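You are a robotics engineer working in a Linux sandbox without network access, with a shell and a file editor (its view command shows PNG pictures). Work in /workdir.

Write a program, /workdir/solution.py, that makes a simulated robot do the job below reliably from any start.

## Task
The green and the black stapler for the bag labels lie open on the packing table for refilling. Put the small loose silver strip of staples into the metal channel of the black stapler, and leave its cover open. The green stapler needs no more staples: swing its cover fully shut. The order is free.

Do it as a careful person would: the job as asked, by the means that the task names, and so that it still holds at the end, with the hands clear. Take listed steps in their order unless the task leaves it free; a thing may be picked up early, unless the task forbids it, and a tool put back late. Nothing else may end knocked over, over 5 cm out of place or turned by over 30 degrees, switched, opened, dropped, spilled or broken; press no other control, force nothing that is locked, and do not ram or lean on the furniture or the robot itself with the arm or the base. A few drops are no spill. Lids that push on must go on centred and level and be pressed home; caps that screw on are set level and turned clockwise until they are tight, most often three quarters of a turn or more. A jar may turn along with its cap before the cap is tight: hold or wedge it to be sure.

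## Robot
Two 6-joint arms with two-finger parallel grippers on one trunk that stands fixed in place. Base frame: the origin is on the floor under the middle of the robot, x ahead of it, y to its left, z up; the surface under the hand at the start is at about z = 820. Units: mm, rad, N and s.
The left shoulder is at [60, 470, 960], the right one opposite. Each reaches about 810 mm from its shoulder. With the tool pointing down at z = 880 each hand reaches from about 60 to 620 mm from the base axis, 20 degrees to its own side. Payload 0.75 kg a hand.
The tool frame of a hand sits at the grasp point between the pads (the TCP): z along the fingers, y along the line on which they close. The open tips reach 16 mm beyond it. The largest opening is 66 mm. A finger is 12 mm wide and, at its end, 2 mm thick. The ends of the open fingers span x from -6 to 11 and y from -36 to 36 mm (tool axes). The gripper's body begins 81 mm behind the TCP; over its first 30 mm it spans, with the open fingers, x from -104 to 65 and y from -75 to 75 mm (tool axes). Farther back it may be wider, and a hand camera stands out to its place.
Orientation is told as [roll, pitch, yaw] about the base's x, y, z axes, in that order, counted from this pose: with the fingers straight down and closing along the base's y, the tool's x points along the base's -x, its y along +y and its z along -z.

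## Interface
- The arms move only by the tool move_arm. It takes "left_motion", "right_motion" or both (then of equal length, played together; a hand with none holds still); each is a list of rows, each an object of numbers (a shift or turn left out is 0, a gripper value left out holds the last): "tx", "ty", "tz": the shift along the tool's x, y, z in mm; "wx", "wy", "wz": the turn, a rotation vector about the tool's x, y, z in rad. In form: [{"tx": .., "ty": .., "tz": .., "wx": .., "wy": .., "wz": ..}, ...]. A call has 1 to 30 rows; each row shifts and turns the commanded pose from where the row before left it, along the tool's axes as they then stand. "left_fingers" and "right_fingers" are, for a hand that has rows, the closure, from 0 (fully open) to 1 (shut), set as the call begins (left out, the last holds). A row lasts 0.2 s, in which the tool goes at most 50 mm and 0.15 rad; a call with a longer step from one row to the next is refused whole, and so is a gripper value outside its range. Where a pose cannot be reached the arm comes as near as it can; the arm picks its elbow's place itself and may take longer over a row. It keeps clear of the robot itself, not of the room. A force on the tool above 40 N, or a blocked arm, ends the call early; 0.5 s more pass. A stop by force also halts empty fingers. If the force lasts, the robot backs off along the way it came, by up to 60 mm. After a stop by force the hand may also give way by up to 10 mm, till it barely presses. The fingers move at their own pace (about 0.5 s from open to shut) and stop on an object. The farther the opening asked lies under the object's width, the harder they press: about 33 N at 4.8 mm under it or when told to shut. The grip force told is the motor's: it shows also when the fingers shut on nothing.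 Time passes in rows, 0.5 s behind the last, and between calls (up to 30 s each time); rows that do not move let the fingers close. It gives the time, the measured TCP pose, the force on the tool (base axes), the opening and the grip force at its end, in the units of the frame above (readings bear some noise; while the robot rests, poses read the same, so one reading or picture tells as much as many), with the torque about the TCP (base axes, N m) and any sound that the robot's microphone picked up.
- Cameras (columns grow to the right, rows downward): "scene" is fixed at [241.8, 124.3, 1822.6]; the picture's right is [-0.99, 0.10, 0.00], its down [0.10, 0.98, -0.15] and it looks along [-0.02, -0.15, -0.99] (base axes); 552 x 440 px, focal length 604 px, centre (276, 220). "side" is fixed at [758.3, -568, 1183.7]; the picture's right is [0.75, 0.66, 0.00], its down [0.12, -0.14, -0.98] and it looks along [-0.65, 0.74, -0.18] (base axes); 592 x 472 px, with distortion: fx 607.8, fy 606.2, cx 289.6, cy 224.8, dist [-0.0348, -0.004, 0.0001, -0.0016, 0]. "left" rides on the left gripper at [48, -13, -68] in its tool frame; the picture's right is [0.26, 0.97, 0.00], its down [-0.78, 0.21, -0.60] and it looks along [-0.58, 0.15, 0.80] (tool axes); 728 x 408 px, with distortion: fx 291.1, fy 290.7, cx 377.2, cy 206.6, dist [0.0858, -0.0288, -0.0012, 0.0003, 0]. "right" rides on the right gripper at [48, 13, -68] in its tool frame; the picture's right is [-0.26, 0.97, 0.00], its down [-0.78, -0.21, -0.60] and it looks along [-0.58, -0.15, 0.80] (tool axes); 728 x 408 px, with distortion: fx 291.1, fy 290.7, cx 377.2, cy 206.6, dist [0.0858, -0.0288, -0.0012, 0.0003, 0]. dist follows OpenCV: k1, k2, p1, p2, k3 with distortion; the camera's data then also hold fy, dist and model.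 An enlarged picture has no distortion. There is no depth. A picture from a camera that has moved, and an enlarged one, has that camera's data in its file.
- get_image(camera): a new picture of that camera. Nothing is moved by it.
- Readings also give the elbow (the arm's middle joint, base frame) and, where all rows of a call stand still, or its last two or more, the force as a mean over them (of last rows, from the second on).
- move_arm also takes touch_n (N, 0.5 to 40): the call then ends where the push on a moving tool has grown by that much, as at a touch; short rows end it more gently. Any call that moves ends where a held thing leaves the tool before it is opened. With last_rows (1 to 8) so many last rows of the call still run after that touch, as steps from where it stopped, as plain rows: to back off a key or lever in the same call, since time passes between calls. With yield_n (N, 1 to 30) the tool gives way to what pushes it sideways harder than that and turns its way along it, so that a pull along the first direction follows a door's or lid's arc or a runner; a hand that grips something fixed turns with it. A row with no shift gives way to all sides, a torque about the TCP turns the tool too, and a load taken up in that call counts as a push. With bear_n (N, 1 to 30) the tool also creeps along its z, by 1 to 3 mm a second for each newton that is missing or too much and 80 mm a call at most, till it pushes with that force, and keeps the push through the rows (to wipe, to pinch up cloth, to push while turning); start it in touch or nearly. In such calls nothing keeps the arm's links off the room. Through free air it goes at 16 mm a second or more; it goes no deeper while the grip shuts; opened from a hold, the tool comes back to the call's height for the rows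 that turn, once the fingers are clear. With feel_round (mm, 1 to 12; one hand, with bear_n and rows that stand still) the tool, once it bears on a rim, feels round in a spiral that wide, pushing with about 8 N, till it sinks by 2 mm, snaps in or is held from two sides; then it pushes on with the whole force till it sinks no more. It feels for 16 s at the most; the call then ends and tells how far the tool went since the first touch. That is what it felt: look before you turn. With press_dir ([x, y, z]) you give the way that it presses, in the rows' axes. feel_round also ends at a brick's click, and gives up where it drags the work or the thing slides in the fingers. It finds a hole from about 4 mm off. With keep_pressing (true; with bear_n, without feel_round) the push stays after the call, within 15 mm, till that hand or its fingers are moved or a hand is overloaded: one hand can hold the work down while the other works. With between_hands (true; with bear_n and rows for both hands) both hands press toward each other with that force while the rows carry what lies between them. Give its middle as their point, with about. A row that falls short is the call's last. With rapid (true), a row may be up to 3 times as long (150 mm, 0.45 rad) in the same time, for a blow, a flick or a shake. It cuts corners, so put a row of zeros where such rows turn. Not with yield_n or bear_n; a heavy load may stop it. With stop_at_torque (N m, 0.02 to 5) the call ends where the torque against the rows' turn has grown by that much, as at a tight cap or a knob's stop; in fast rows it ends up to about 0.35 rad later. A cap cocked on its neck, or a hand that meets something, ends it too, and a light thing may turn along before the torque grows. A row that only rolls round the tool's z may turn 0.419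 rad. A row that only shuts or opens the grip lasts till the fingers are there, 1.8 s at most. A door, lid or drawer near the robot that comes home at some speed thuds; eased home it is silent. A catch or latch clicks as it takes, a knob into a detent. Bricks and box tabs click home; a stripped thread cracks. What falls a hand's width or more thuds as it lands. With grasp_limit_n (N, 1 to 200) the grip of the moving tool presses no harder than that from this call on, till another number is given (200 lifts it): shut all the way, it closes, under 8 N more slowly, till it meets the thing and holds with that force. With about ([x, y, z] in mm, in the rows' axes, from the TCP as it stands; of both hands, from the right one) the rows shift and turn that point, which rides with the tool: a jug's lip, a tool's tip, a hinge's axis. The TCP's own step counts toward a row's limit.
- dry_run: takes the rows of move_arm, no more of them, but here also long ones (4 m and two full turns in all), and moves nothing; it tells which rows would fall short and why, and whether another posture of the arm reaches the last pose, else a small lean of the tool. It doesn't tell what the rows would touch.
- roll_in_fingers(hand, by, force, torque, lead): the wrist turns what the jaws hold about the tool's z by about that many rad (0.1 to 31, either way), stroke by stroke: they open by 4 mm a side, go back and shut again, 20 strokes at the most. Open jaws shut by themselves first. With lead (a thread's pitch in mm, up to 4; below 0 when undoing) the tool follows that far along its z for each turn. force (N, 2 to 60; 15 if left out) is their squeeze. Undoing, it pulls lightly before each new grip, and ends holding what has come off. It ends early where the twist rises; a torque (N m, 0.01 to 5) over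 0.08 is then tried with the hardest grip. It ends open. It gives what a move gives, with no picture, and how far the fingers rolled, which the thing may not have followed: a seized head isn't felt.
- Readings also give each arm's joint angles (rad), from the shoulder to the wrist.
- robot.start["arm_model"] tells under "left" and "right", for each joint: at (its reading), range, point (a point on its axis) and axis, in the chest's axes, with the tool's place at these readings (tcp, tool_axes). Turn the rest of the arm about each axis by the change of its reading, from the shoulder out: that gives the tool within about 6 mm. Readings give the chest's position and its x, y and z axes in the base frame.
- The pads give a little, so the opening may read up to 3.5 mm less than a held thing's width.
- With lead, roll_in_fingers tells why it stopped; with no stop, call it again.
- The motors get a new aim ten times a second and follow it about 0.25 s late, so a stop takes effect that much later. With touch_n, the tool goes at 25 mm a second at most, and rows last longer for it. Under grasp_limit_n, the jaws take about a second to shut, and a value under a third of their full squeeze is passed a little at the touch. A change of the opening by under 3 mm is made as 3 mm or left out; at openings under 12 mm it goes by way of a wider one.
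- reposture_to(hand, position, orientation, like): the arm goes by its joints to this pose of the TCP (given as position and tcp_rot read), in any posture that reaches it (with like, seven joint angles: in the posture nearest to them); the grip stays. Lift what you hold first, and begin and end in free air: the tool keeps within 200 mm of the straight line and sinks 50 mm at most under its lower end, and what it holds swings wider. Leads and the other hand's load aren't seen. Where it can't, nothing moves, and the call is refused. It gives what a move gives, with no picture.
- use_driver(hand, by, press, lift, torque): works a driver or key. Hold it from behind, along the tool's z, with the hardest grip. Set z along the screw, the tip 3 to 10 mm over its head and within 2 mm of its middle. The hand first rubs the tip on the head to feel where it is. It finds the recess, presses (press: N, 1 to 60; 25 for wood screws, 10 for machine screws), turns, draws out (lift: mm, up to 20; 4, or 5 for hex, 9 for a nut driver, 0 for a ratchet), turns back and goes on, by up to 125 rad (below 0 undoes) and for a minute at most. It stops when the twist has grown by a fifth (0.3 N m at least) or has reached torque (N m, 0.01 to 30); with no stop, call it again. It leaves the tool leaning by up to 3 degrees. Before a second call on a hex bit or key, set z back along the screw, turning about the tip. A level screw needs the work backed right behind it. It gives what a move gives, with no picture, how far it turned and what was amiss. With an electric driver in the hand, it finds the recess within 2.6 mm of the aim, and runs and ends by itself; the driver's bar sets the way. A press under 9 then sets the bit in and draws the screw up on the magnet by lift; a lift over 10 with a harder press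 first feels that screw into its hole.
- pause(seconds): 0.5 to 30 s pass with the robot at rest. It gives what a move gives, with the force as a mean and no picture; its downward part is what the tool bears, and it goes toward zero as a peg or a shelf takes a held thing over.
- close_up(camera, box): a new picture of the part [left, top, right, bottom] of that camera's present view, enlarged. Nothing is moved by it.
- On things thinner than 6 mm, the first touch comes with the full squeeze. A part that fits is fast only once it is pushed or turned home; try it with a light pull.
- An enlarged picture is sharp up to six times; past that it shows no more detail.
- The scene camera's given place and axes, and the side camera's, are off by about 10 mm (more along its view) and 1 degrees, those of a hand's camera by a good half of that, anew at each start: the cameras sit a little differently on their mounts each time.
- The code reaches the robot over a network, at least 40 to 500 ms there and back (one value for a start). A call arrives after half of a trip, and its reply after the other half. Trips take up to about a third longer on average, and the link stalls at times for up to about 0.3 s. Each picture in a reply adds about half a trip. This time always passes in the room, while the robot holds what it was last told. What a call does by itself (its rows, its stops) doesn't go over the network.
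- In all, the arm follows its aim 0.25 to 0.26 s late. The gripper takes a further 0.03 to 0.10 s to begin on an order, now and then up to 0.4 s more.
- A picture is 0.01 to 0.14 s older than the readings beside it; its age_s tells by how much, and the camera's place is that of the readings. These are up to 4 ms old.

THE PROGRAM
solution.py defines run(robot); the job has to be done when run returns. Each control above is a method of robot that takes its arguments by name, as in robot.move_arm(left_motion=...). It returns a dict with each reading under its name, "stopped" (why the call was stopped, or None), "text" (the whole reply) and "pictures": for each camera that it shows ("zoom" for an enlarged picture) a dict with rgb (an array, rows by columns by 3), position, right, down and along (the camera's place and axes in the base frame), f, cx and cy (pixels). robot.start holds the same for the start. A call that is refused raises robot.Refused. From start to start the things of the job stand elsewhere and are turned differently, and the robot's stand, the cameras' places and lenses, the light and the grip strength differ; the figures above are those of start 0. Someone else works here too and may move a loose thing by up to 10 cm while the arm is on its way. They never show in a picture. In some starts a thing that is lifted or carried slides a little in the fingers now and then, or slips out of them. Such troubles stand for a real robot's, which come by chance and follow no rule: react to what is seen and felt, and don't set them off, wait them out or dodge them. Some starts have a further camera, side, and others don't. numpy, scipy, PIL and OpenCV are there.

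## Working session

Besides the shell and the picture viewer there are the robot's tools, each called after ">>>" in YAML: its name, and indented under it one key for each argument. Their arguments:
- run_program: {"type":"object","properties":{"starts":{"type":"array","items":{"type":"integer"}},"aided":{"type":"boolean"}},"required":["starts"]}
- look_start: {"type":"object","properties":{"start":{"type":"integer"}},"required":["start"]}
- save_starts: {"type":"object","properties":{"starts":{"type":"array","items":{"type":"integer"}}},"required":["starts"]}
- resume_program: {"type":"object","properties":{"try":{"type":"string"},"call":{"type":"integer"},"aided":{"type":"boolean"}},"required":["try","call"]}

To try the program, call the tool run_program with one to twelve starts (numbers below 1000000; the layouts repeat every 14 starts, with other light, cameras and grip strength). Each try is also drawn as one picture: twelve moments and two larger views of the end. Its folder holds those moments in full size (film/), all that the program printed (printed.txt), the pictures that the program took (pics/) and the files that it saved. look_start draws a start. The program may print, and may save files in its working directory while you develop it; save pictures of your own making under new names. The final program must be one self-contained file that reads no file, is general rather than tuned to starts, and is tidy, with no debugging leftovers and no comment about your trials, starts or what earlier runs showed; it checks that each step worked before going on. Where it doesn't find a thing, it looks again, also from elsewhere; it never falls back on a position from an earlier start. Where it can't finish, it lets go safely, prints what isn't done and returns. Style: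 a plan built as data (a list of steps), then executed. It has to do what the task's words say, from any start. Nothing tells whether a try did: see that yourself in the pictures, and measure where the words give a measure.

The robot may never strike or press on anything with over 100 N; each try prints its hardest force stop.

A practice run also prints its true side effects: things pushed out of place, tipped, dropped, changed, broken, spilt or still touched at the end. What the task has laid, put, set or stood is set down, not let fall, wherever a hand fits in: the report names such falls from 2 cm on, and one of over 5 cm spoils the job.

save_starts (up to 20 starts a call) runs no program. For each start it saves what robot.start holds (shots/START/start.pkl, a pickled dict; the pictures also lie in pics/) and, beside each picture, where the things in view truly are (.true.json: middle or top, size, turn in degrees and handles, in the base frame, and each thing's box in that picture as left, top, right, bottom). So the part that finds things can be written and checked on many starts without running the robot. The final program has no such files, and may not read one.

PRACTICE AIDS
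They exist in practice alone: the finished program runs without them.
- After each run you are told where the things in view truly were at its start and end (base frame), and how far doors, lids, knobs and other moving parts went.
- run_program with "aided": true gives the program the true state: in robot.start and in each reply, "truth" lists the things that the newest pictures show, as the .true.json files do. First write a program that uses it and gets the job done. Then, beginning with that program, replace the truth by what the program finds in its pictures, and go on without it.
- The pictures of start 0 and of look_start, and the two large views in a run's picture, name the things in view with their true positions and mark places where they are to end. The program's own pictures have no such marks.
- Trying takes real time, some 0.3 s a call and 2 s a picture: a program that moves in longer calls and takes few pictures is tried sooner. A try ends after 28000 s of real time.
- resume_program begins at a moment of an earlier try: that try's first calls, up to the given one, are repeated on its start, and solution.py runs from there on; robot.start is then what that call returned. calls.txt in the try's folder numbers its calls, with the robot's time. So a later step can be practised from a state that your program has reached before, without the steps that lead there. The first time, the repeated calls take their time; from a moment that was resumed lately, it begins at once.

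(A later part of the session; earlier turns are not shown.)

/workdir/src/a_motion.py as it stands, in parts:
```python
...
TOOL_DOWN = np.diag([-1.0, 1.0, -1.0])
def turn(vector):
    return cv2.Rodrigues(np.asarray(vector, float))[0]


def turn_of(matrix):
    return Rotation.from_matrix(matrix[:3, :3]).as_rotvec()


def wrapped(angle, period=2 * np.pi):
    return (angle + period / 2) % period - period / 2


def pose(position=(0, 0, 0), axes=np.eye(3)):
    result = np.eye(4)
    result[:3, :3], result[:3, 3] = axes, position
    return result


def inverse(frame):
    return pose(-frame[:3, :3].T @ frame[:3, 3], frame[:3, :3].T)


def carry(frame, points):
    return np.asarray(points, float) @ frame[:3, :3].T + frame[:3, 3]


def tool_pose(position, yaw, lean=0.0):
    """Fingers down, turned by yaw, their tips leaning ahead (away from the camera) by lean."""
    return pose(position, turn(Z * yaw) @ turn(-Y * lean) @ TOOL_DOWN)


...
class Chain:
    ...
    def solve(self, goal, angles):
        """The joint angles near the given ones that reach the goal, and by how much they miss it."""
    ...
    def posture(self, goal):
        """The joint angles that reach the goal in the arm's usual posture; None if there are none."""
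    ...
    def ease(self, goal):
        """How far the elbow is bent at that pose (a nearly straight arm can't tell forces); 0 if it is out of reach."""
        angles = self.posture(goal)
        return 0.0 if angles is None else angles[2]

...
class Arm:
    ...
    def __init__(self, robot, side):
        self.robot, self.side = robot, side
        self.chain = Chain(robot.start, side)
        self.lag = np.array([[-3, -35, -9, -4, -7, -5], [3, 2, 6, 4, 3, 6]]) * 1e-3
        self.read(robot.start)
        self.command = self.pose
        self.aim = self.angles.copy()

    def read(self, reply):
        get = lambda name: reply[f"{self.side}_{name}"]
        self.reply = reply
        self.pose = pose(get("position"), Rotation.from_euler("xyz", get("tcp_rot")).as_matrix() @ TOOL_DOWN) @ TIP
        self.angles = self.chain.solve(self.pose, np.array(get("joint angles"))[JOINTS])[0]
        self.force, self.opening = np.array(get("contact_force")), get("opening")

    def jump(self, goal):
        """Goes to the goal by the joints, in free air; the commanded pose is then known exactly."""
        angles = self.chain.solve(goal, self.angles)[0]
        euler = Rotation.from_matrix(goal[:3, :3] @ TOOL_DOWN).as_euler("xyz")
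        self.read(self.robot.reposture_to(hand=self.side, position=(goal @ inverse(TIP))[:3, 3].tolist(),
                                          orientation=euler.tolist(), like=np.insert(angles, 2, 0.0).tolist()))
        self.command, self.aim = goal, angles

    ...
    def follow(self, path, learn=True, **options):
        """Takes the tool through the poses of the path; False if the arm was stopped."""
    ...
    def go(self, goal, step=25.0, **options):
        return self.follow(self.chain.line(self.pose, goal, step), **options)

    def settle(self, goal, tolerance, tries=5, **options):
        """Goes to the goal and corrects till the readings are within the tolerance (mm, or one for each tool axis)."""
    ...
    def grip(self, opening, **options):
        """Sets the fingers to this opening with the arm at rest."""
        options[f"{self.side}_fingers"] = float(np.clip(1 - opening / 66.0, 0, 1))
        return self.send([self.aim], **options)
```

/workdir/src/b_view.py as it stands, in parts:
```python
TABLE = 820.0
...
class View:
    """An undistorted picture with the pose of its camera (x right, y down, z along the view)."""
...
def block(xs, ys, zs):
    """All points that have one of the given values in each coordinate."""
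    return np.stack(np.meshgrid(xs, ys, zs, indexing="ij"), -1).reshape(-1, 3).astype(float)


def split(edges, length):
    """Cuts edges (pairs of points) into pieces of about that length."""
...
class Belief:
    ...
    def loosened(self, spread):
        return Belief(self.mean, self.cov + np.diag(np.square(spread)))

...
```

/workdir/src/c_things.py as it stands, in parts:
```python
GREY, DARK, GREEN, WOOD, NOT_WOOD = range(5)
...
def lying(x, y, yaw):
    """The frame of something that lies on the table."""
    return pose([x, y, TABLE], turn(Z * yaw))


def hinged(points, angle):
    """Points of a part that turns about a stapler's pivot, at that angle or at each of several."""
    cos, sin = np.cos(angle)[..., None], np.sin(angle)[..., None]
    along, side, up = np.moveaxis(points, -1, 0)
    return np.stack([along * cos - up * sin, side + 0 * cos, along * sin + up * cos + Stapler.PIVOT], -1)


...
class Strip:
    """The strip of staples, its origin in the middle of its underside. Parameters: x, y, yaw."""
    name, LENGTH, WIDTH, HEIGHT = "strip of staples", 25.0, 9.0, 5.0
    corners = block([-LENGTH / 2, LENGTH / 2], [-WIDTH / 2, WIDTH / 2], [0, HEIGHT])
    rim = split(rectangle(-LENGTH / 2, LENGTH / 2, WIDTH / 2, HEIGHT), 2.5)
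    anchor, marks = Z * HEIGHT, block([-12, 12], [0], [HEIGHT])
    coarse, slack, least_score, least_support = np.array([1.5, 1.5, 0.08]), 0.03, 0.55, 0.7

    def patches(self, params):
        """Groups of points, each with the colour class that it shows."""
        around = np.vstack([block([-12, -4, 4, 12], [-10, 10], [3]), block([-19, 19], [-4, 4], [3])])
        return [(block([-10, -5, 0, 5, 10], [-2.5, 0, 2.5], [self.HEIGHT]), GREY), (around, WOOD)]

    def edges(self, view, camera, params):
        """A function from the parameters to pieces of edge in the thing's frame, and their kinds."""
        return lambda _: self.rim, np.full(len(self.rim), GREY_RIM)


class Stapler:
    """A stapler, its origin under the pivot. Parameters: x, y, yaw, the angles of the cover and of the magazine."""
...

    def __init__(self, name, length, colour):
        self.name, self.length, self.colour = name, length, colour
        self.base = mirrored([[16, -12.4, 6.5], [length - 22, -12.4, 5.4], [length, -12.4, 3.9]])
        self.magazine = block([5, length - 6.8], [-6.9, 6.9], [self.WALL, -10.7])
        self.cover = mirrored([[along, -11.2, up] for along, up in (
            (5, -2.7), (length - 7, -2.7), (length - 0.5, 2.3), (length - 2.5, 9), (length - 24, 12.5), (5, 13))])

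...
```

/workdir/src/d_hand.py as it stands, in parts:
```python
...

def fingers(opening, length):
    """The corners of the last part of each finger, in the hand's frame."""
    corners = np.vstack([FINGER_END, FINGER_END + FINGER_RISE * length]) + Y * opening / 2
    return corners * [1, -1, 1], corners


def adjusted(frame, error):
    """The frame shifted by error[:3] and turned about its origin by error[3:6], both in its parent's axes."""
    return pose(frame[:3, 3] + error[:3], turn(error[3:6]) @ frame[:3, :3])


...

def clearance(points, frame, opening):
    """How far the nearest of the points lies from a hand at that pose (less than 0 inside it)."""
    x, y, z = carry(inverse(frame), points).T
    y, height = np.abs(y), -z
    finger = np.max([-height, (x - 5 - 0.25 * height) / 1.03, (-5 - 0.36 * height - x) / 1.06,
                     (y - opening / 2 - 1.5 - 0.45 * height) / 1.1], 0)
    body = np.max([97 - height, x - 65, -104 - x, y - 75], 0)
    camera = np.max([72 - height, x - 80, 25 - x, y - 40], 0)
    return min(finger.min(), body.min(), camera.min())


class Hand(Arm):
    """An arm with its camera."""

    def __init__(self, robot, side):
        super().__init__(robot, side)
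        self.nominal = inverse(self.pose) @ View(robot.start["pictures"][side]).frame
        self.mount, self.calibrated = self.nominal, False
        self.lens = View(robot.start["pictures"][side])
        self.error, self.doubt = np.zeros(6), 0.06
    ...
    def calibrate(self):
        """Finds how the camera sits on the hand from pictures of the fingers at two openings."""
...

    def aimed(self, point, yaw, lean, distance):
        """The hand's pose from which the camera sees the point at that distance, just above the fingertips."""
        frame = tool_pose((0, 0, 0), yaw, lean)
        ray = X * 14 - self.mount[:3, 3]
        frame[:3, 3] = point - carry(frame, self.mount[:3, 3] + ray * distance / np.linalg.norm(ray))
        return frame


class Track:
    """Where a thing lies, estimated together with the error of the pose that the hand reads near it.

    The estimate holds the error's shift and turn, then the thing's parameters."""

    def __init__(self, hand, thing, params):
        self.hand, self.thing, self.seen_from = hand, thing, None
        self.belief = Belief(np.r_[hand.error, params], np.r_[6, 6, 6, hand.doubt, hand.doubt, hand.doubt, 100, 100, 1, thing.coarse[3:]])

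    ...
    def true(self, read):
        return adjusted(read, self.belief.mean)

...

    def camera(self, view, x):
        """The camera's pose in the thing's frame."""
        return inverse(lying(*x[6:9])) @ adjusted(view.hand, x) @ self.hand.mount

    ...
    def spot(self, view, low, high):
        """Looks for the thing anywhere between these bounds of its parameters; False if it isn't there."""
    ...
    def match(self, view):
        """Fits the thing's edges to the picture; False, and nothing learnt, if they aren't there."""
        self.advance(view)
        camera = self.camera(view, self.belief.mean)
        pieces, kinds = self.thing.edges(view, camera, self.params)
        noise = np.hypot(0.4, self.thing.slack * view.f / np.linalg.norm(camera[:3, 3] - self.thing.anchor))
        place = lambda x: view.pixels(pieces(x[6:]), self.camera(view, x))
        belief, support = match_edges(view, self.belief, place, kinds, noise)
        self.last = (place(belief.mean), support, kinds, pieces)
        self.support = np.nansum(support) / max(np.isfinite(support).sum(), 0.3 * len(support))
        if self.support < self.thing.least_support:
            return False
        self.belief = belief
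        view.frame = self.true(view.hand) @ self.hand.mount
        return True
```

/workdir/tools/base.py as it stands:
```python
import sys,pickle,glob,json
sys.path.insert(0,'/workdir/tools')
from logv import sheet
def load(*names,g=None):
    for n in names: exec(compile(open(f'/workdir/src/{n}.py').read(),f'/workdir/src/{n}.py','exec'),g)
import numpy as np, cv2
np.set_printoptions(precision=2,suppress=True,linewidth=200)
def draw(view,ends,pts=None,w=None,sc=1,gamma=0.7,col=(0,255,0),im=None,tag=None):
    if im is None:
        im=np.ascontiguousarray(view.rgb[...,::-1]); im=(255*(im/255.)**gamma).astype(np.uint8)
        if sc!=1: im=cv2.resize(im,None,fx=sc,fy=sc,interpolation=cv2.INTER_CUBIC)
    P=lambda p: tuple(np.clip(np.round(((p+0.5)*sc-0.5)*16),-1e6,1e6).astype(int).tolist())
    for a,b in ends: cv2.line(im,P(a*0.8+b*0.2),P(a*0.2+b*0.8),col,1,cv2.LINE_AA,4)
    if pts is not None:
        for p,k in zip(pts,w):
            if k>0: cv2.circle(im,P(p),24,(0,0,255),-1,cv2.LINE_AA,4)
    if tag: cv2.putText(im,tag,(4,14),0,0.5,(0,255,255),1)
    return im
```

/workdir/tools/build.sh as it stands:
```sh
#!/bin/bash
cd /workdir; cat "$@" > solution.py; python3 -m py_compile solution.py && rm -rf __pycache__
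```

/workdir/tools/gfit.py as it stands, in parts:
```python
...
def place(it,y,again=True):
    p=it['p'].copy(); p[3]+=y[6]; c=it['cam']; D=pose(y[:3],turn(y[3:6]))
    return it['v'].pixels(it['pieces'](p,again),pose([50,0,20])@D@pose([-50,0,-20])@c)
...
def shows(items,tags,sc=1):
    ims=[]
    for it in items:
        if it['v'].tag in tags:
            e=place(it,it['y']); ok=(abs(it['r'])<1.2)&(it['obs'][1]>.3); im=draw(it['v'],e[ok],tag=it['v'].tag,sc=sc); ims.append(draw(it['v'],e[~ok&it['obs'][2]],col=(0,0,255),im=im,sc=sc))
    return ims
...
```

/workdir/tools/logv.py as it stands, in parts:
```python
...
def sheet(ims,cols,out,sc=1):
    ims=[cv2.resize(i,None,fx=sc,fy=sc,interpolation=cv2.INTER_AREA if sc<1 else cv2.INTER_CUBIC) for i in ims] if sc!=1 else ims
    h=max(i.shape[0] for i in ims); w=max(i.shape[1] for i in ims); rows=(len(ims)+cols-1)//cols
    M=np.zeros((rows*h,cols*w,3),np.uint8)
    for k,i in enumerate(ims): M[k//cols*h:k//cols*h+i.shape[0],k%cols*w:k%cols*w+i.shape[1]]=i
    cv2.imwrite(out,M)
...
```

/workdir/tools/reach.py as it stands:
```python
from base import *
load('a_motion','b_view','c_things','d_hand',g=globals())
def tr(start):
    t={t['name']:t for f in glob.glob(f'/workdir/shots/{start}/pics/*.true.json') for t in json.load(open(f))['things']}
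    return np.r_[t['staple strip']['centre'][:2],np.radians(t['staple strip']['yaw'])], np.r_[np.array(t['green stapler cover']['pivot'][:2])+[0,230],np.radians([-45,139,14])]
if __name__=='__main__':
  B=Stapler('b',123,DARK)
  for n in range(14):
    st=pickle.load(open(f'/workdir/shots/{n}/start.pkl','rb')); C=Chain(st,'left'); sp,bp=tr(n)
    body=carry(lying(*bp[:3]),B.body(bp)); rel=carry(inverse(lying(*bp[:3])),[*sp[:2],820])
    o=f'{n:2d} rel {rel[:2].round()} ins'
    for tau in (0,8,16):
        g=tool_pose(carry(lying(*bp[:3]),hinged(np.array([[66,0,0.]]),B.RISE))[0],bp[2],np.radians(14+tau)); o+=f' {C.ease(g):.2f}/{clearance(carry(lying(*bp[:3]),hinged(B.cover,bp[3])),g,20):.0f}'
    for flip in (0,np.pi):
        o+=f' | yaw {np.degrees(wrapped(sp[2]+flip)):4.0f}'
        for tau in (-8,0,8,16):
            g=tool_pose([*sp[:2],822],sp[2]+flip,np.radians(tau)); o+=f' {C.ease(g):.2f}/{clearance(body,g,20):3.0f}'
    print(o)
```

View /workdir/view/m.png

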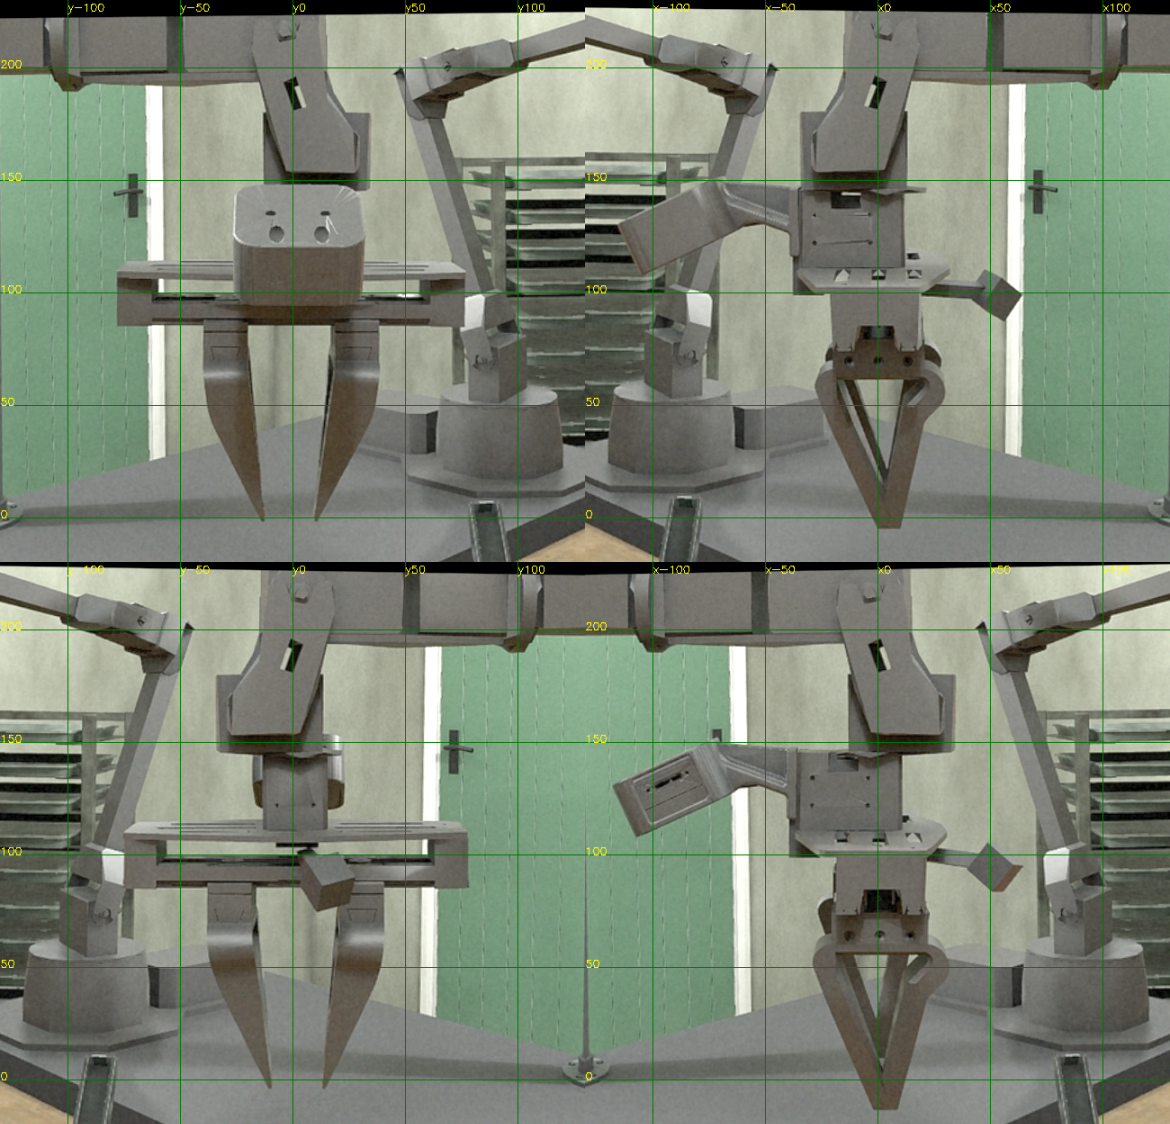

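```bash
cd /workdir && python3 - <<'EOF'
p='src/d_hand.py'; s=open(p).read()
a=s.index('def clearance('); b=s.index('class Hand(Arm)')
s=s[:a]+'''def clearance(points, frame, opening):
    """How far the nearest of the points lies from a hand at that pose (0 or less inside it)."""
    local = carry(inverse(frame), points)
    x, y, height = local[:, 0], np.abs(local[:, 1]), -local[:, 2]
    rise = np.minimum(height, 60)
    finger = np.max([-height, height - 90, (x - 5 - 0.35 * rise) / 1.06, (-5 - 0.37 * rise - x) / 1.06,
                     (y - opening / 2 - 1.5 - 0.45 * rise) / 1.1], 0)
    spots = np.stack([x, y, height], 1)[:, None]
    outside = np.maximum(np.maximum(HAND_BOXES[:, 0] - spots, spots - HAND_BOXES[:, 1]), 0)
    return min(finger.min(), np.linalg.norm(outside, axis=-1).min())


'''+s[b:]
s=s.replace('''

def fingers(opening''','''HAND_BOXES = np.array([     # Corners (x, distance from the middle in y, height over the tips) of the parts behind the fingers.
    [[-22, 0, 85], [22, 77, 115]],
    [[-37, 0, 100], [37, 45, 240]],
    [[20, 0, 80], [68, 28, 112]],
    [[-114, 0, 103], [-30, 27, 152]]])


def fingers(opening''',1)
open(p,'w').write(s)
p='src/a_motion.py'; s=open(p).read()
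s=s.replace("""        angles = self.chain.solve(goal, self.angles)[0]
        euler""","""        angles = self.chain.posture(goal)
        euler""")
open(p,'w').write(s)
EOF
cd tools && sed -i 's/(-8,0,8,16)/(-16,-8,0,8,16,24)/; s/for n in range(14)/for n in (0,2,3,5,7,8,12,13)/' reach.py && python3 reach.py
```

```text
 0 rel [-23. 149.] ins 1.41/56 1.57/48 1.72/35 | yaw  165 1.90/ 53 1.77/ 54 1.64/ 59 1.50/ 67 1.35/ 76 1.18/ 85 | yaw  -15 1.35/ 77 1.50/ 70 1.64/ 62 1.77/ 59 1.90/ 53 2.01/ 46
 2 rel [-119.  103.] ins 1.41/56 1.57/48 1.72/35 | yaw  -21 1.85/ 22 1.96/ 18 2.08/ 13 2.19/ 13 2.30/ 13 2.40/ 13 | yaw  159 2.30/ 13 2.19/ 13 2.08/ 13 1.96/ 18 1.85/ 22 1.73/ 27
 3 rel [37. 57.] ins 0.93/56 1.17/48 1.35/35 | yaw  143 1.27/  0 1.06/  0 0.78/ 13 0.00/ 18 0.00/ 21 0.00/ 18 | yaw  -37 0.00/ 21 0.00/ 18 0.78/ 13 1.06/ 11 1.27/  5 1.44/  3
 5 rel [-72. 123.] ins 1.41/56 1.57/48 1.72/35 | yaw  -89 1.70/ 20 1.79/ 31 1.88/ 41 1.96/ 48 2.04/ 52 2.10/ 57 | yaw   91 2.04/ 52 1.96/ 48 1.88/ 41 1.79/ 31 1.70/ 20 1.60/ 11
 7 rel [ 8. 74.] ins 0.00/56 0.82/48 1.07/35 | yaw   31 0.49/ 45 0.61/ 33 0.69/ 21 0.75/ 13 0.79/  3 0.81/  0 | yaw -149 0.79/ 16 0.75/ 25 0.69/ 34 0.61/ 41 0.49/ 45 0.00/ 47
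 8 rel [-201.  107.] ins 0.00/56 0.82/48 1.07/35 | yaw   78 2.11/ 91 2.05/ 78 1.98/ 66 1.91/ 53 1.83/ 38 1.75/ 30 | yaw -102 1.83/  0 1.91/  8 1.98/ 26 2.05/ 47 2.11/ 68 2.17/ 89
12 rel [44. 51.] ins 0.93/56 1.17/48 1.35/35 | yaw -135 0.61/  7 0.66/ 13 0.69/ 19 0.71/ 24 0.71/ 29 0.70/ 32 | yaw   45 0.71/ 29 0.71/ 25 0.69/ 20 0.66/ 14 0.61/  8 0.54/  2
13 rel [-172.   81.] ins 1.41/56 1.57/48 1.72/35 | yaw -109 2.17/  0 2.23/  0 2.28/  8 2.33/ 23 2.37/ 38 2.40/ 56 | yaw   71 2.37/ 51 2.33/ 37 2.28/ 26 2.23/ 13 2.17/  5 2.11/  8
```

```bash
cd /workdir && python3 - <<'EOF'
p='src/a_motion.py'; s=open(p).read()
s=s.replace('''def tool_pose(position, yaw, lean=0.0):
    """Fingers down, turned by yaw, their tips leaning ahead (away from the camera) by lean."""
    return pose(position, turn(Z * yaw) @ turn(-Y * lean) @ TOOL_DOWN)
''','''def about(point, vector):
    """The motion that turns about a point by a rotation vector."""
    return pose(point) @ pose(axes=turn(vector)) @ pose(-np.asarray(point))


def tool_pose(position, yaw, lean=0.0, roll=0.0):
    """Fingers down, turned by yaw, their tips leaning ahead (away from the camera) by lean and to the left by roll."""
    return pose(position, turn(Z * yaw) @ turn(X * roll) @ turn(-Y * lean) @ TOOL_DOWN)
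''')
s=s.replace('''        self.force, self.opening = np.array(get("contact_force")), get("opening")
''','''        self.force, self.opening = np.array(get("contact_force")), get("opening")
        self.clicked |= "click" in reply["text"]
''')
s=s.replace('''        self.read(robot.start)
        self.command''','''        self.clicked = False
        self.read(robot.start)
        self.command''')
open(p,'w').write(s)

p='src/d_hand.py'; s=open(p).read()
a=s.index('    def aimed('); b=s.index('class Track:')
s=s[:a]+'''    def aimed(self, point, yaw, distance):
        """A pose with a well bent elbow from which the camera sees the point, above the fingertips, at that distance."""
        frame = tool_pose((0, 0, 0), yaw)
        ray = X * 20 - self.mount[:3, 3]
        frame[:3, 3] = point - carry(frame, self.mount[:3, 3] + ray * distance / np.linalg.norm(ray))
        axis = np.cross(point - self.chain.points[0], Z)
        for angle in np.arange(0, 0.8, 0.04):
            swung = about(point, axis * angle / np.linalg.norm(axis)) @ frame
            if self.chain.ease(swung) > 1.15:
                break
        return swung

    def bearing(self, point):
        """The direction from the shoulder to the point."""
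        return np.arctan2(*(point - self.chain.points[0])[1::-1])


'''+s[b:]
s=s.replace('''    def camera(self, view, x):''','''    def loosen(self, spread):
        """Allows for a move of the thing by about that much in each parameter."""
        self.belief = self.belief.loosened(np.r_[np.zeros(6), spread])

    def look(self, points, margin):
        """A picture enlarged to these points of the thing, with a margin in mm."""
        points = carry(inverse(self.true(self.hand.pose)) @ self.frame, points)
        return self.hand.look(points, margin * self.hand.lens.f / np.linalg.norm(points.mean(0) - self.hand.mount[:3, 3]))

    def camera(self, view, x):''')
s=s.replace('''        self.belief = belief
        view.frame = self.true(view.hand) @ self.hand.mount
''','''        self.belief = belief
        view.frame = self.true(view.hand) @ self.hand.mount
        spread = np.sqrt(np.diag(belief.cov)[3:6]).max()
        if spread < 0.025:
            self.hand.error, self.hand.doubt = belief.mean[:6] * [0, 0, 1, 1, 1, 1], 0.03
''')
open(p,'w').write(s)

p='src/c_things.py'; s=open(p).read()
s=s.replace('''    def patches(self, params):
        """Groups of points, each with the colour class that it shows."""
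        around =''','''    bounds = np.array([[], []])

    def body(self, params):
        return self.corners

    def patches(self, params):
        """Groups of points, each with the colour class that it shows."""
        around =''').replace('''0.03, 0.55, 0.7

    bounds''','''0.03, 0.55, 0.7
    bounds''')
s=s.replace('''    def __init__(self, name, length, colour):
        self.name, self.length, self.colour = name, length, colour
''','''    def __init__(self, name, length, colour, lowest):
        self.name, self.length, self.colour = name, length, colour
        self.bounds = np.array([[lowest, self.RISE], [self.OPEN, self.RISE]])
''')
open(p,'w').write(s)
EOF
cat > src/e_job.py <<'EOF'


STRIP = Strip()
BLACK_STAPLER = Stapler("black stapler", 123.0, DARK, Stapler.OPEN - 0.1)
GREEN_STAPLER = Stapler("green stapler", 104.5, GREEN, Stapler.SHUT)
WORK_AREA = np.array([[170.0, -450.0], [600.0, 480.0]])
SAFE_HEIGHT = TABLE + 160.0
SEAT = 66.0             # Where along the channel, from the pivot, the middle of the strip goes.


class Setback(Exception):
    """A step didn't work; the message tells what was noticed."""


def require(condition, complaint):
    if not condition:
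        raise Setback(complaint)


def limits(thing, area):
    """The bounds of a thing's parameters if it lies anywhere in that area."""
    return np.hstack([area, [[-4.0], [4.0]], thing.bounds])


class Job:
    """The steps of the job and what they have found out."""

    def __init__(self, robot):
        self.robot = robot
        self.left, self.right = Hand(robot, "left"), Hand(robot, "right")
        self.places, self.tracks = {}, {}
        self.held = None

    def move(self, hand, goal, **options):
        require(hand.go(goal, **options), f"the {hand.side} arm was stopped: {hand.reply['stopped']}")

    def rise(self, hand):
        """Takes the hand up to where nothing on the table is in its way."""
        if hand.pose[2, 3] < SAFE_HEIGHT - 30:
            point = hand.pose[:3, 3]
            self.move(hand, hand.pose @ pose(-Z * 45))
            self.move(hand, hand.eased(pose(Z * (SAFE_HEIGHT - hand.pose[2, 3])) @ hand.pose, hand.pose[:3, 3]))

    def park(self, hand):
        """Takes the hand to its own side, out of the scene camera's view of the table."""
        goal = tool_pose([300, 520 if hand is self.left else -520, TABLE + 280], 0.0)
        if np.linalg.norm(hand.pose[:3, 3] - goal[:3, 3]) > 40:
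            self.rise(hand)
            self.move(hand, goal, step=40)

    def overview(self):
        """Notes roughly where the things lie, as the scene camera shows them."""
        for hand in (self.left, self.right):
            self.park(hand)
        view = View(self.robot.get_image(camera="scene")["pictures"]["scene"])
        for thing in (STRIP, BLACK_STAPLER, GREEN_STAPLER):
            params, score = spot(view, thing, *limits(thing, WORK_AREA))
            if score > thing.least_score:
                self.places[thing] = params

    def guesses(self, hand, thing):
        """Where to look for a thing: where it was last seen, where the scene camera shows it now, then all over."""
        if thing in self.places:
            yield self.places.pop(thing)
        self.overview()
        if thing in self.places:
            yield self.places.pop(thing)
        side = 1 if hand is self.left else -1
        for x, y in ((330, 60), (330, 200), (330, 340), (430, 270), (430, 130), (400, 0)):
            yield np.r_[x, side * y, hand.bearing(np.array([x, side * y, 0])), thing.bounds[1]]

    def lookout(self, hand, thing, params):
        """A pose from which the hand's camera sees the thing well: a stapler from the side."""
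        point = carry(lying(*params[:3]), thing.anchor)
        yaw = hand.bearing(point)
        if thing is not STRIP:
            yaw = min(params[2] + np.array([0.9, -0.9, 2.2, -2.2]), key=lambda angle: abs(wrapped(angle - yaw)))
        return hand.aimed(point, yaw, 270)

    def find(self, hand, thing):
        """Finds the thing with the hand's camera."""
        for params in self.guesses(hand, thing):
            self.rise(hand)
            self.move(hand, self.lookout(hand, thing, params), step=40)
            if not hand.calibrated:
                hand.calibrate()
            track = Track(hand, thing, params)
            if track.spot(hand.look(), *limits(thing, params[:2] + [[-140], [140]])):
                self.tracks[thing], self.places[thing] = track, track.params
                return
        raise Setback(f"the {thing.name} isn't to be seen")

    def sight(self, thing, margin, points=None):
        """Checks that the thing is where it's expected, and refines its place."""
        track = self.tracks[thing]
        view = track.look(thing.body(track.params) if points is None else points, margin)
        require(track.match(view), f"the {thing.name} isn't where it was")
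        self.places[thing] = track.params
        return view

    def survey(self, hand, thing):
        """Finds a stapler and looks at it from two places, which also shows how the hand's readings are turned."""
        self.find(hand, thing)
        centre = self.lookout(hand, thing, self.places[thing])
        for shift in (45, -45):
            self.move(hand, centre @ pose(Y * shift))
            self.sight(thing, 15)

    def pinch_cover(self):
        """Takes the cover of the green stapler by its sides."""
        hand, track = self.right, self.tracks[GREEN_STAPLER]

        def hold(back):
            angle = track.params[3]
            point = hinged(np.array([[80.0, 0, 4 if angle > np.pi / 2 + 0.1 else -2]]), angle)[0]
            return track.read(track.frame @ tool_pose(point, 0.0, np.clip(angle - 0.85, -0.5, 0.52)) @ pose(-Z * back))

        hand.grip(60)
        self.move(hand, hold(70))
        self.sight(GREEN_STAPLER, 15)
        require(hand.settle(hold(0), 1.5, 3), "the hand met something on its way to the cover")
        hand.grip(0, grasp_limit_n=10)
        require(18 < hand.opening < 28, "the fingers didn't close on the cover")

    def swing_cover(self):
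        """Turns the pinched cover about its pivot, as far as the wrist allows or till its catch clicks, and lets go."""
        hand, track = self.right, self.tracks[GREEN_STAPLER]
        start, angle = track.true(hand.pose), track.params[3]
        pivot, axis = carry(track.frame, Z * Stapler.PIVOT), track.frame[:3, 1]
        at = lambda goal: track.read(about(pivot, axis * (angle - goal)) @ start)
        goal = max(angle - np.radians(62), Stapler.SHUT + np.radians(4))
        hand.clicked, home = False, goal < Stapler.SHUT + np.radians(12)
        moved = goal >= angle or hand.follow([at(a) for a in np.linspace(angle, goal, int((angle - goal) / 0.05) + 2)[1:]])
        while moved and home and not hand.clicked and goal > Stapler.SHUT - np.radians(9):
            goal -= np.radians(2.5)
            moved = hand.follow([at(goal)], learn=False)
        self.latched = hand.clicked
        hand.grip(60)
        self.move(hand, hand.pose @ pose(-Z * 70))
        track.belief.mean[9] = max(goal, Stapler.SHUT)
        track.loosen([5, 5, 0.05, 0.08, 0])
        self.places[GREEN_STAPLER] = track.params
        require(moved, "the cover didn't follow")
        self.move(hand, track.read(self.lookout(hand, GREEN_STAPLER, track.params)))
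        self.sight(GREEN_STAPLER, 20)

    def check_cover(self):
        angle = self.places[GREEN_STAPLER][3]
        require(self.latched and angle < Stapler.SHUT + np.radians(5), "the cover isn't home")

    def seat(self, strip_in_hand, height=0.0):
        """The true pose of the hand that holds the strip in line with the channel, the fingertips that high over its walls."""
        track = self.tracks[BLACK_STAPLER]
        channel = track.frame @ pose(Z * Stapler.PIVOT, turn(-Y * Stapler.RISE)) @ pose([SEAT, 0, Stapler.WALL])
        hand = inverse(strip_in_hand)
        lowest = carry(hand, block([-5, 5], [0], [0]))[:, 2].min()
        return channel @ pose(Z * (height - lowest)) @ hand

    def grasp(self, flip, lean, roll):
        """The true pose of the hand with its fingertips beside the strip, just clear of the table."""
        frame = self.tracks[STRIP].frame @ tool_pose((0, 0, 0), flip, lean, roll)
        frame[2, 3] += 1.3 + 5 * abs(np.sin(lean)) + 7 * abs(np.sin(roll))
        return frame

    def choose_grasp(self, flips):
        """The way of taking the strip that keeps the hand clear of the stapler and the elbow bent, here and at the channel."""
        strip, stapler, chain = self.tracks[STRIP], self.tracks[BLACK_STAPLER], self.left.chain
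        body = carry(stapler.frame, BLACK_STAPLER.body(stapler.params))
        options = []
        for lean in np.radians([0, 4, 8, 12, 16, -4]):
            there = chain.ease(stapler.read(self.seat(inverse(tool_pose((0, 0, 0), 0.0, lean)))))
            for flip in flips:
                for roll in np.radians([0, 3, -3, 6, -6]):
                    frame = self.grasp(flip, lean, roll)
                    angles = chain.posture(strip.read(frame))
                    room = min(clearance(body, frame @ pose(-Z * back), 20) for back in (0, 25, 50))
                    if angles is not None and room > 3:
                        cost = (6 * max(1.0 - angles[2], 0) + 6 * max(1.05 - there, 0) + max(20 - room, 0) / 6
                                + 3 * abs(lean) + 10 * abs(roll) + 0.1 * abs(angles[5]) ** 2)
                        options.append((cost, flip, lean, roll))
        require(options, "the hand can't get at the strip")
        return min(options)[1:]

    def pick_strip(self):
        """Closes in on the strip, looking all the way, and lifts it."""
        hand, track = self.left, self.tracks[STRIP]
        way = self.choose_grasp((0.0, np.pi))
        hand.grip(20)
        above = self.grasp(*way) @ pose(-Z * 70)
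        self.move(hand, hand.eased(track.read(pose(Z * 70) @ above), above[:3, 3]))
        self.sight(STRIP, 25)
        way = self.choose_grasp(way[:1])
        for back, tolerance in ((50, 4.0), (20, 2.0), (8, 0.7), (0, 0.5)):
            require(hand.settle(track.read(self.grasp(*way) @ pose(-Z * back)), tolerance), "the hand met something on its way to the strip")
            self.sight(STRIP, 5 + back / 4)
        hand.grip(0, grasp_limit_n=12)
        self.held = inverse(track.true(hand.pose)) @ track.frame @ pose(axes=turn(Z * way[0]))
        require(6 < hand.opening < 11, "the fingers didn't close on the strip")
        self.move(hand, pose(Z * 15) @ hand.pose)
EOF
python3 - <<'EOF'
p='/workdir/src/d_hand.py'; s=open(p).read()
a=s.index('    def aimed('); b=s.index('    def bearing(')
s=s[:a]+'''    def eased(self, frame, point):
        """The pose, swung about the point toward the shoulder as far as it takes to keep the elbow well bent."""
        axis = np.cross(point - self.chain.points[0], Z)
        for angle in np.arange(0, 0.8, 0.04):
            swung = about(point, axis * angle / np.linalg.norm(axis)) @ frame
            if self.chain.ease(swung) > 1.1:
                break
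        return swung

    def aimed(self, point, yaw, distance):
        """A pose from which the camera sees the point, above the fingertips, at that distance."""
        frame = tool_pose((0, 0, 0), yaw)
        ray = X * 20 - self.mount[:3, 3]
        frame[:3, 3] = point - carry(frame, self.mount[:3, 3] + ray * distance / np.linalg.norm(ray))
        return self.eased(frame, point)

'''+s[b:]
open(p,'w').write(s)
EOF
cat > src/dev.py <<'EOF'


import pickle, os
np.set_printoptions(precision=1, suppress=True, linewidth=250)
LOG = []; TRUTH = {}
def note(*a):
    with open('dev.txt', 'a') as f: print(*a, file=f)
def show(a, tag, goal=None):
    s = f"{tag} t={a.reply['clock']} p={a.pose[:3,3]} F={a.force} op={a.opening} elbow={a.angles[2]:.2f} lag={np.round((a.aim-a.angles)*1000).astype(int)}"
    if goal is not None: s += f" err={a.pose[:3,3]-goal[:3,3]} {turn_of(a.pose@inverse(goal))*1000}"
    extra = [l for l in a.reply['text'].split('\n') if not l.startswith(('left', 'right', 'chest', 'clock'))]
    note(s, a.reply['stopped'] or '', ' | '.join(extra)[:200])
def keep(view, tag, **more):
    LOG.append(dict(tag=f'{len(LOG)}{tag}', f=view.f, centre=view.centre, rgb=view.rgb, free=view.free > 0.99, frame=view.frame, hand=getattr(view, 'hand', None), **more))
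    with open('log.pkl', 'ab') as f: pickle.dump(LOG[-1], f)
    return LOG[-1]['tag']
def wrap(cls, name):
    def deco(fn):
        inner = getattr(cls, name)
        setattr(cls, name, lambda self, *a, **k: fn(inner, self, *a, **k))
    return deco
@wrap(Track, 'match')
def _(inner, self, view):
    prior, seen = self.belief, self.seen_from
    ok = inner(self, view); h = self.hand
    tag = keep(view, self.thing.name[0], ends=self.last[0], support=self.last[1], kinds=self.last[2], prior=(prior.mean.copy(), prior.cov), seen=seen,
               post=(self.belief.mean.copy(), self.belief.cov), mount=h.mount, opening=h.opening, thing=self.thing.name, ok=ok, angles=h.angles)
    rel = inverse(self.frame) @ self.true(view.hand); sd = np.sqrt(np.diag(self.belief.cov))
    before = inverse(lying(*prior.mean[6:9])) @ adjusted(view.hand, prior.mean)
    note(f"  {tag} {'ok' if ok else 'FAIL'} {self.support:.2f} z{view.f/291:.1f} tip={rel[:3,3]} d={rel[:3,3]-before[:3,3]} e={self.belief.mean[:3]} {np.degrees(self.belief.mean[3:6])}+-{np.degrees(sd[3:6])} p={self.params[:2]} {np.degrees(self.params[2:])}")
    return ok
@wrap(Track, 'spot')
def _(inner, self, view, low, high):
    ok = inner(self, view, low, high)
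    note(f"  spot {self.thing.name} {self.score:.2f}", keep(view, 'x') if self.score < self.thing.least_score else '')
    return ok
@wrap(Hand, 'calibrate')
def _(inner, self):
    inner(self); note('  calibrate', self.calibrated, self.mount[:3, 3] - self.nominal[:3, 3])
@wrap(Arm, 'follow')
def _(inner, self, path, *a, **k):
    ok = inner(self, path, *a, **k)
    if not ok or os.path.exists('/workdir/VERBOSE') or VERBOSE: show(self, '    mv', path[-1])
    return ok
VERBOSE = False
EOF
cat > src/t_job.py <<'EOF'
def run(robot):
    global VERBOSE
    J=Job(robot)
    try:
        J.overview(); note({k.name:v for k,v in J.places.items()})
        J.survey(J.right,GREEN_STAPLER)
        for k in range(2):
            J.pinch_cover(); show(J.right,'pinch'); J.swing_cover(); note('latched',J.latched)
        J.check_cover()
    except Setback as e: print('setback',e); J.right.grip(60)
    J.park(J.right)
    try:
        J.survey(J.left,BLACK_STAPLER)
        VERBOSE=True
        J.find(J.left,STRIP); J.pick_strip(); show(J.left,'picked'); note(J.held[:3,3],np.degrees(turn_of(J.held@pose(axes=TOOL_DOWN))))
        keep(J.left.look(carry(J.held,Strip.corners),15),'held',mount=J.left.mount,held=J.held,opening=J.left.opening)
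    except Setback as e: print('setback',e)
EOF
tools/build.sh src/a_motion.py src/b_view.py src/c_things.py src/d_hand.py src/e_job.py src/dev.py src/t_job.py
cat > tools/lv.py <<'EOF'
# lv.py RUN cols scale [tags/indices..] : overlays of logged fits
from base import *
def entries(run):
    out=[]
    with open(sorted(glob.glob(f'/workdir/runs/{run}*'))[-1]+'/log.pkl','rb') as f:
        while True:
            try: out.append(pickle.load(f))
            except EOFError: return out
class V: pass
def overlay(e,lines=True,tag=''):
    v=V(); v.rgb=e['rgb']; im=draw(v,[],tag=tag+e['tag'])
    if 'ends' in e and lines:
        s=e['support']; draw(v,e['ends'][s>0.3],im=im); draw(v,e['ends'][s<=0.3],col=(0,0,255),im=im)
    return im
if __name__=='__main__':
    ims=[]
    for run in sys.argv[1].split(','):
        L=entries(run); want=sys.argv[4:]
        for w in want or map(str,range(len(L))):
            raw=w.endswith('r'); w=w[:-1] if raw else w
            for e in ([L[int(w)]] if w.lstrip('-').isdigit() else [e for e in L if e['tag'].lstrip('0123456789')==w]): ims.append(overlay(e,not raw,run[4:]+' '))
    sheet(ims,int(sys.argv[2]),'/workdir/view/m.png',float(sys.argv[3]))
EOF
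```

```text
(no output)
```

>>> run_program:
  starts: [2]

```text
start 2: the program ran to its end; ended at 97 s after 57 calls; force stops 0; side effects: none; picture: runs/011_start2/film.png
truly, at the start (base frame, mm): staple strip middle [319.0, 237.0, 822.0], turned -21.0 degrees; black stapler staple channel top [382.0, 28.0, 848.0], turned -45.0 degrees; green stapler cover middle [300.0, -120.0, 865.0], turned to 125.0 degrees (shut 4.0, open 125.0); black stapler cover middle [295.0, 115.0, 872.0], turned to 125.0 degrees (shut 4.0, open 125.0); green stapler magazine middle [365.0, -185.0, 843.0], turned to 14.0 degrees (shut 14.0, open 0.0); black stapler magazine middle [372.0, 38.0, 845.0], turned to 14.0 degrees (shut 14.0, open 0.0); green stapler middle [362.0, -182.0, 835.0], turned -45.0 degrees; black stapler middle [369.0, 41.0, 835.0], turned -45.0 degrees; paper label middle [482.0, 48.0, 820.0], its own corners [[470.0, 16.0, 820.0], [500.0, 19.0, 820.0], [494.0, 80.0, 820.0], [464.0, 77.0, 820.0]], 100% lying open; sweet bun middle [514.0, 131.0, 839.0]; sweet bun middle [513.0, 188.0, 838.0]; sweet bun middle [571.0, 129.0, 839.0]; open film bag middle [571.0, 158.0, 835.0]; sweet bun middle [571.0, 187.0, 839.0]; staple drawer middle [412.0, 80.0, 725.0], slid to 0.0 (shut 0.0, open 300.0); labelled bun bag middle [588.0, -322.0, 856.0], turned -120.0 degrees
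truly, at the end (base frame, mm): staple strip middle [375.0, 229.0, 822.0], turned -18.0 degrees; black stapler staple channel top [382.0, 28.0, 848.0], turned -45.0 degrees; green stapler cover middle [361.0, -176.0, 863.0], turned to 4.5 degrees (shut 4.0, open 125.0); black stapler cover middle [295.0, 115.0, 872.0], turned to 125.0 degrees (shut 4.0, open 125.0); paper label middle [482.0, 322.0, 820.0], its own corners [[475.0, 356.0, 821.0], [451.0, 337.0, 820.0], [489.0, 288.0, 820.0], [513.0, 307.0, 820.0]], 100% lying open; paper label middle [493.0, 305.0, 821.0], its own corners [[492.0, 339.0, 821.0], [465.0, 325.0, 821.0], [494.0, 271.0, 820.0], [521.0, 285.0, 820.0]], 100% lying open; black stapler middle [369.0, 41.0, 835.0], turned -45.0 degrees; sweet bun middle [513.0, 188.0, 838.0]; paper label middle [508.0, 296.0, 821.0], its own corners [[475.0, 285.0, 821.0], [496.0, 264.0, 820.0], [541.0, 307.0, 820.0], [520.0, 328.0, 821.0]], 100% lying open; paper label middle [498.0, 326.0, 821.0], its own corners [[502.0, 292.0, 821.0], [527.0, 308.0, 821.0], [494.0, 360.0, 821.0], [469.0, 344.0, 821.0]], 100% lying open; black stapler magazine middle [372.0, 38.0, 845.0], turned to 14.0 degrees (shut 14.0, open 0.0); paper label middle [490.0, 350.0, 820.0], its own corners [[457.0, 342.0, 820.0], [476.0, 319.0, 820.0], [523.0, 358.0, 820.0], [504.0, 381.0, 821.0]], 100% lying open; paper label middle [526.0, 278.0, 821.0], its own corners [[493.0, 270.0, 821.0], [512.0, 247.0, 820.0], [559.0, 286.0, 820.0], [540.0, 309.0, 821.0]], 100% lying open; paper label middle [532.0, 262.0, 821.0], its own corners [[498.0, 258.0, 821.0], [514.0, 233.0, 820.0], [566.0, 266.0, 820.0], [550.0, 291.0, 821.0]], 100% lying open; paper label middle [486.0, 368.0, 820.0],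 its own corners [[452.0, 365.0, 820.0], [467.0, 340.0, 820.0], [520.0, 371.0, 820.0], [505.0, 396.0, 820.0]], 100% lying open; sweet bun middle [514.0, 131.0, 839.0]
truly, parts that move: green stapler cover turns from 4 (shut) to 125 (open) degrees: 125 at the start, 4.5 to 125 on the way, 4.5 at the end; black stapler cover turns from 4 (shut) to 125 (open) degrees: 125 at the start, 125 to 125 on the way, 125 at the end; green stapler magazine turns from 14 (shut) to 0 (open) degrees: 14 at the start, 14 to 14 on the way, 14 at the end; black stapler magazine turns from 14 (shut) to 0 (open) degrees: 14 at the start, 14 to 14 on the way, 14 at the end; staple drawer slides from 0 (shut) to 300 (open) mm: 0 at the start, 0 to 0 on the way, 0 at the end
setback the strip of staples isn't where it was
```

```bash
cd /workdir && cat runs/011_start2/dev.txt; cd tools && python3 lv.py 011 4 0.55
```

```text
{'strip of staples': array([317.6, 229.7,  -3.5]), 'black stapler': array([328.2,  74.7,  -0.8,   2.4,   0.2]), 'green stapler': array([ 322.2, -148.6,   -0.8,    2.3,    0.2])}
  calibrate True [  0.1   0.8 -10.9]
  0g ok 0.78 z1.0 tip=[ 30.1 -35.9 189.6] d=[ 8.8 12.3 -5.3] e=[ 0.   0.  -5.3] [-1.2  3.6 -0.3]+-[0.5 0.6 3.4] p=[ 316.7 -154.5] [-44.6 126.3  14. ]
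  spot green stapler 0.97 
  1g ok 0.90 z2.4 tip=[ -7.5 -72.1 186.4] d=[ 1.4 -7.2  2.4] e=[ 2.2 -0.2 -2.9] [-0.   2.6 -2.1]+-[0.3 0.4 1.7] p=[ 324.5 -150.6] [-46.6 133.8  13.9]
  2g ok 0.90 z2.3 tip=[ 60.2 -19.7 178.8] d=[-0.4 -5.9 -3.3] e=[-0.8 -2.4 -6.2] [ 0.7  1.7 -0.7]+-[0.3 0.3 1.2] p=[ 325.  -149.6] [-45.5 134.7  13.8]
  3g ok 0.83 z2.9 tip=[-92.9  -1.  135.3] d=[ 2.  -1.4  1.5] e=[ 0.5 -4.4 -4.7] [ 1.6  1.9 -0.5]+-[0.3 0.3 1.2] p=[ 325.8 -149.3] [-45.5 135.3  13.8]
pinch t=31.3 p=[ 283.8 -102.5  897. ] F=[ 4.2 13.5 -0.3] op=23.2 elbow=1.48 lag=[ -4 -29   5   4  -4  -3]  
  4g ok 0.76 z2.4 tip=[ 22.8 -37.1 181.8] d=[-5.5 -0.4 -2.7] e=[-3.1 -0.7 -7.5] [-0.   0.3 -0.3]+-[0.3 0.2 2.5] p=[ 326.3 -149.3] [-45.6  80.1  13.7]
latched False
  5g ok 0.97 z2.4 tip=[-19.6  -1.2 156.9] d=[ 0.  -1.6 -1.1] e=[-4.2 -1.9 -8.6] [0.4 0.2 0.3]+-[0.9 0.8 2.5] p=[ 326.3 -149.3] [-45.6  80.1  13.7]
pinch t=58.5 p=[ 342.2 -157.   928.9] F=[ 2.9  8.  -0.8] op=23.2 elbow=1.57 lag=[ -3 -29   3  -1  -4   2]  
  6g ok 0.93 z3.1 tip=[ 38.7 -32.5 179.8] d=[11.   5.2 -4.2] e=[  6.1  -5.9 -12.7] [0.2 2.7 0.4]+-[0.9 0.3 3.2] p=[ 325.7 -149. ] [-46.2  20.   13.7]
latched True
  calibrate True [-1.2  4.   5.5]
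  7b ok 0.98 z1.0 tip=[-12.6  17.8 210.7] d=[13.4 -8.3 14. ] e=[ 0.  -0.1 14. ] [ 6.  -0.5 -0.2]+-[1.1 1.1 3.4] p=[325.5  69.8] [-44.9 140.1  14. ]
  spot black stapler 0.91 
  8b ok 0.78 z2.0 tip=[ 25.5  43.  208.5] d=[-1.6  0.  -4.5] e=[ 0.3 -0.4  9.5] [ 4.8 -0.8  2. ]+-[0.5 0.4 1.8] p=[327.1  67.3] [-43.6 141.9  14.1]
  9b ok 0.97 z1.9 tip=[-44.6  -7.  205.7] d=[ 2.5  0.7 -7.9] e=[ 3.  -0.5  1.5] [ 3.6 -1.3  2.3]+-[0.4 0.4 1.3] p=[327.6  68.5] [-43.4 141.1  14. ]
    mv t=90.5 p=[ 275.1  240.8 1005.2] F=[  9.4 -11.2   5.2] op=66.0 elbow=1.87 lag=[ -1 -12   4  -3   4  12] err=[-0.7 -0.5  4.1] [-10.9 -15.9 -12.8]  
  10s ok 1.00 z1.0 tip=[ 40.7   1.1 179.4] d=[-3.5 -0.2 -7.2] e=[-0.   0.  -5.6] [ 3.8 -0.9  2.3]+-[1.7 1.5 1.7] p=[314.5 229.2] [161.3]
  spot strip of staples 1.00 
    mv t=94.0 p=[319.7 226.8 968.6] F=[-10.9   8.2  -3.5] op=20.2 elbow=1.78 lag=[  1  17 -15  -7   1  11] err=[ 0.5 -0.8  1.5] [-3.6 -2.2 -1.2]  
  11s ok 1.00 z3.9 tip=[  4.6  -0.4 142.9] d=[10.5 -0.4  0.3] e=[-4.1  0.8 -5.3] [ 2.5 -3.1  2.2]+-[1.8 1.6 1.9] p=[320.3 226.2] [161.8]
    mv t=95.9 p=[323.4 225.  877.8] F=[ 4.1 -2.4  6. ] op=20.2 elbow=1.95 lag=[  6  15  11 -13 -11   8] err=[-1.  -0.4  1.2] [-0.8  9.7  0.3]  
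  12s ok 1.00 z3.1 tip=[-2.7  2.2 53.3] d=[-3.   2.1  1.4] e=[-1.4 -1.6 -4. ] [ 2.2 -3.9  1.5]+-[1.2 1.  1.9] p=[320.8 226.8] [162.]
    mv t=97.0 p=[321.3 227.9 844.3] F=[ 1.3 -3.1  5.7] op=20.2 elbow=2.01 lag=[-4 18  2 -4  3  7] err=[-0.9 -0.5 -0.9] [-1.1 -5.7 -3. ]  
  13s FAIL 0.00 z3.3 tip=[ 0.3  0.2 19.8] d=[0. 0. 0.] e=[-1.4 -1.6 -4. ] [ 2.2 -3.9  1.5]+-[1.3 1.  1.9] p=[320.8 226.8] [162.]
```

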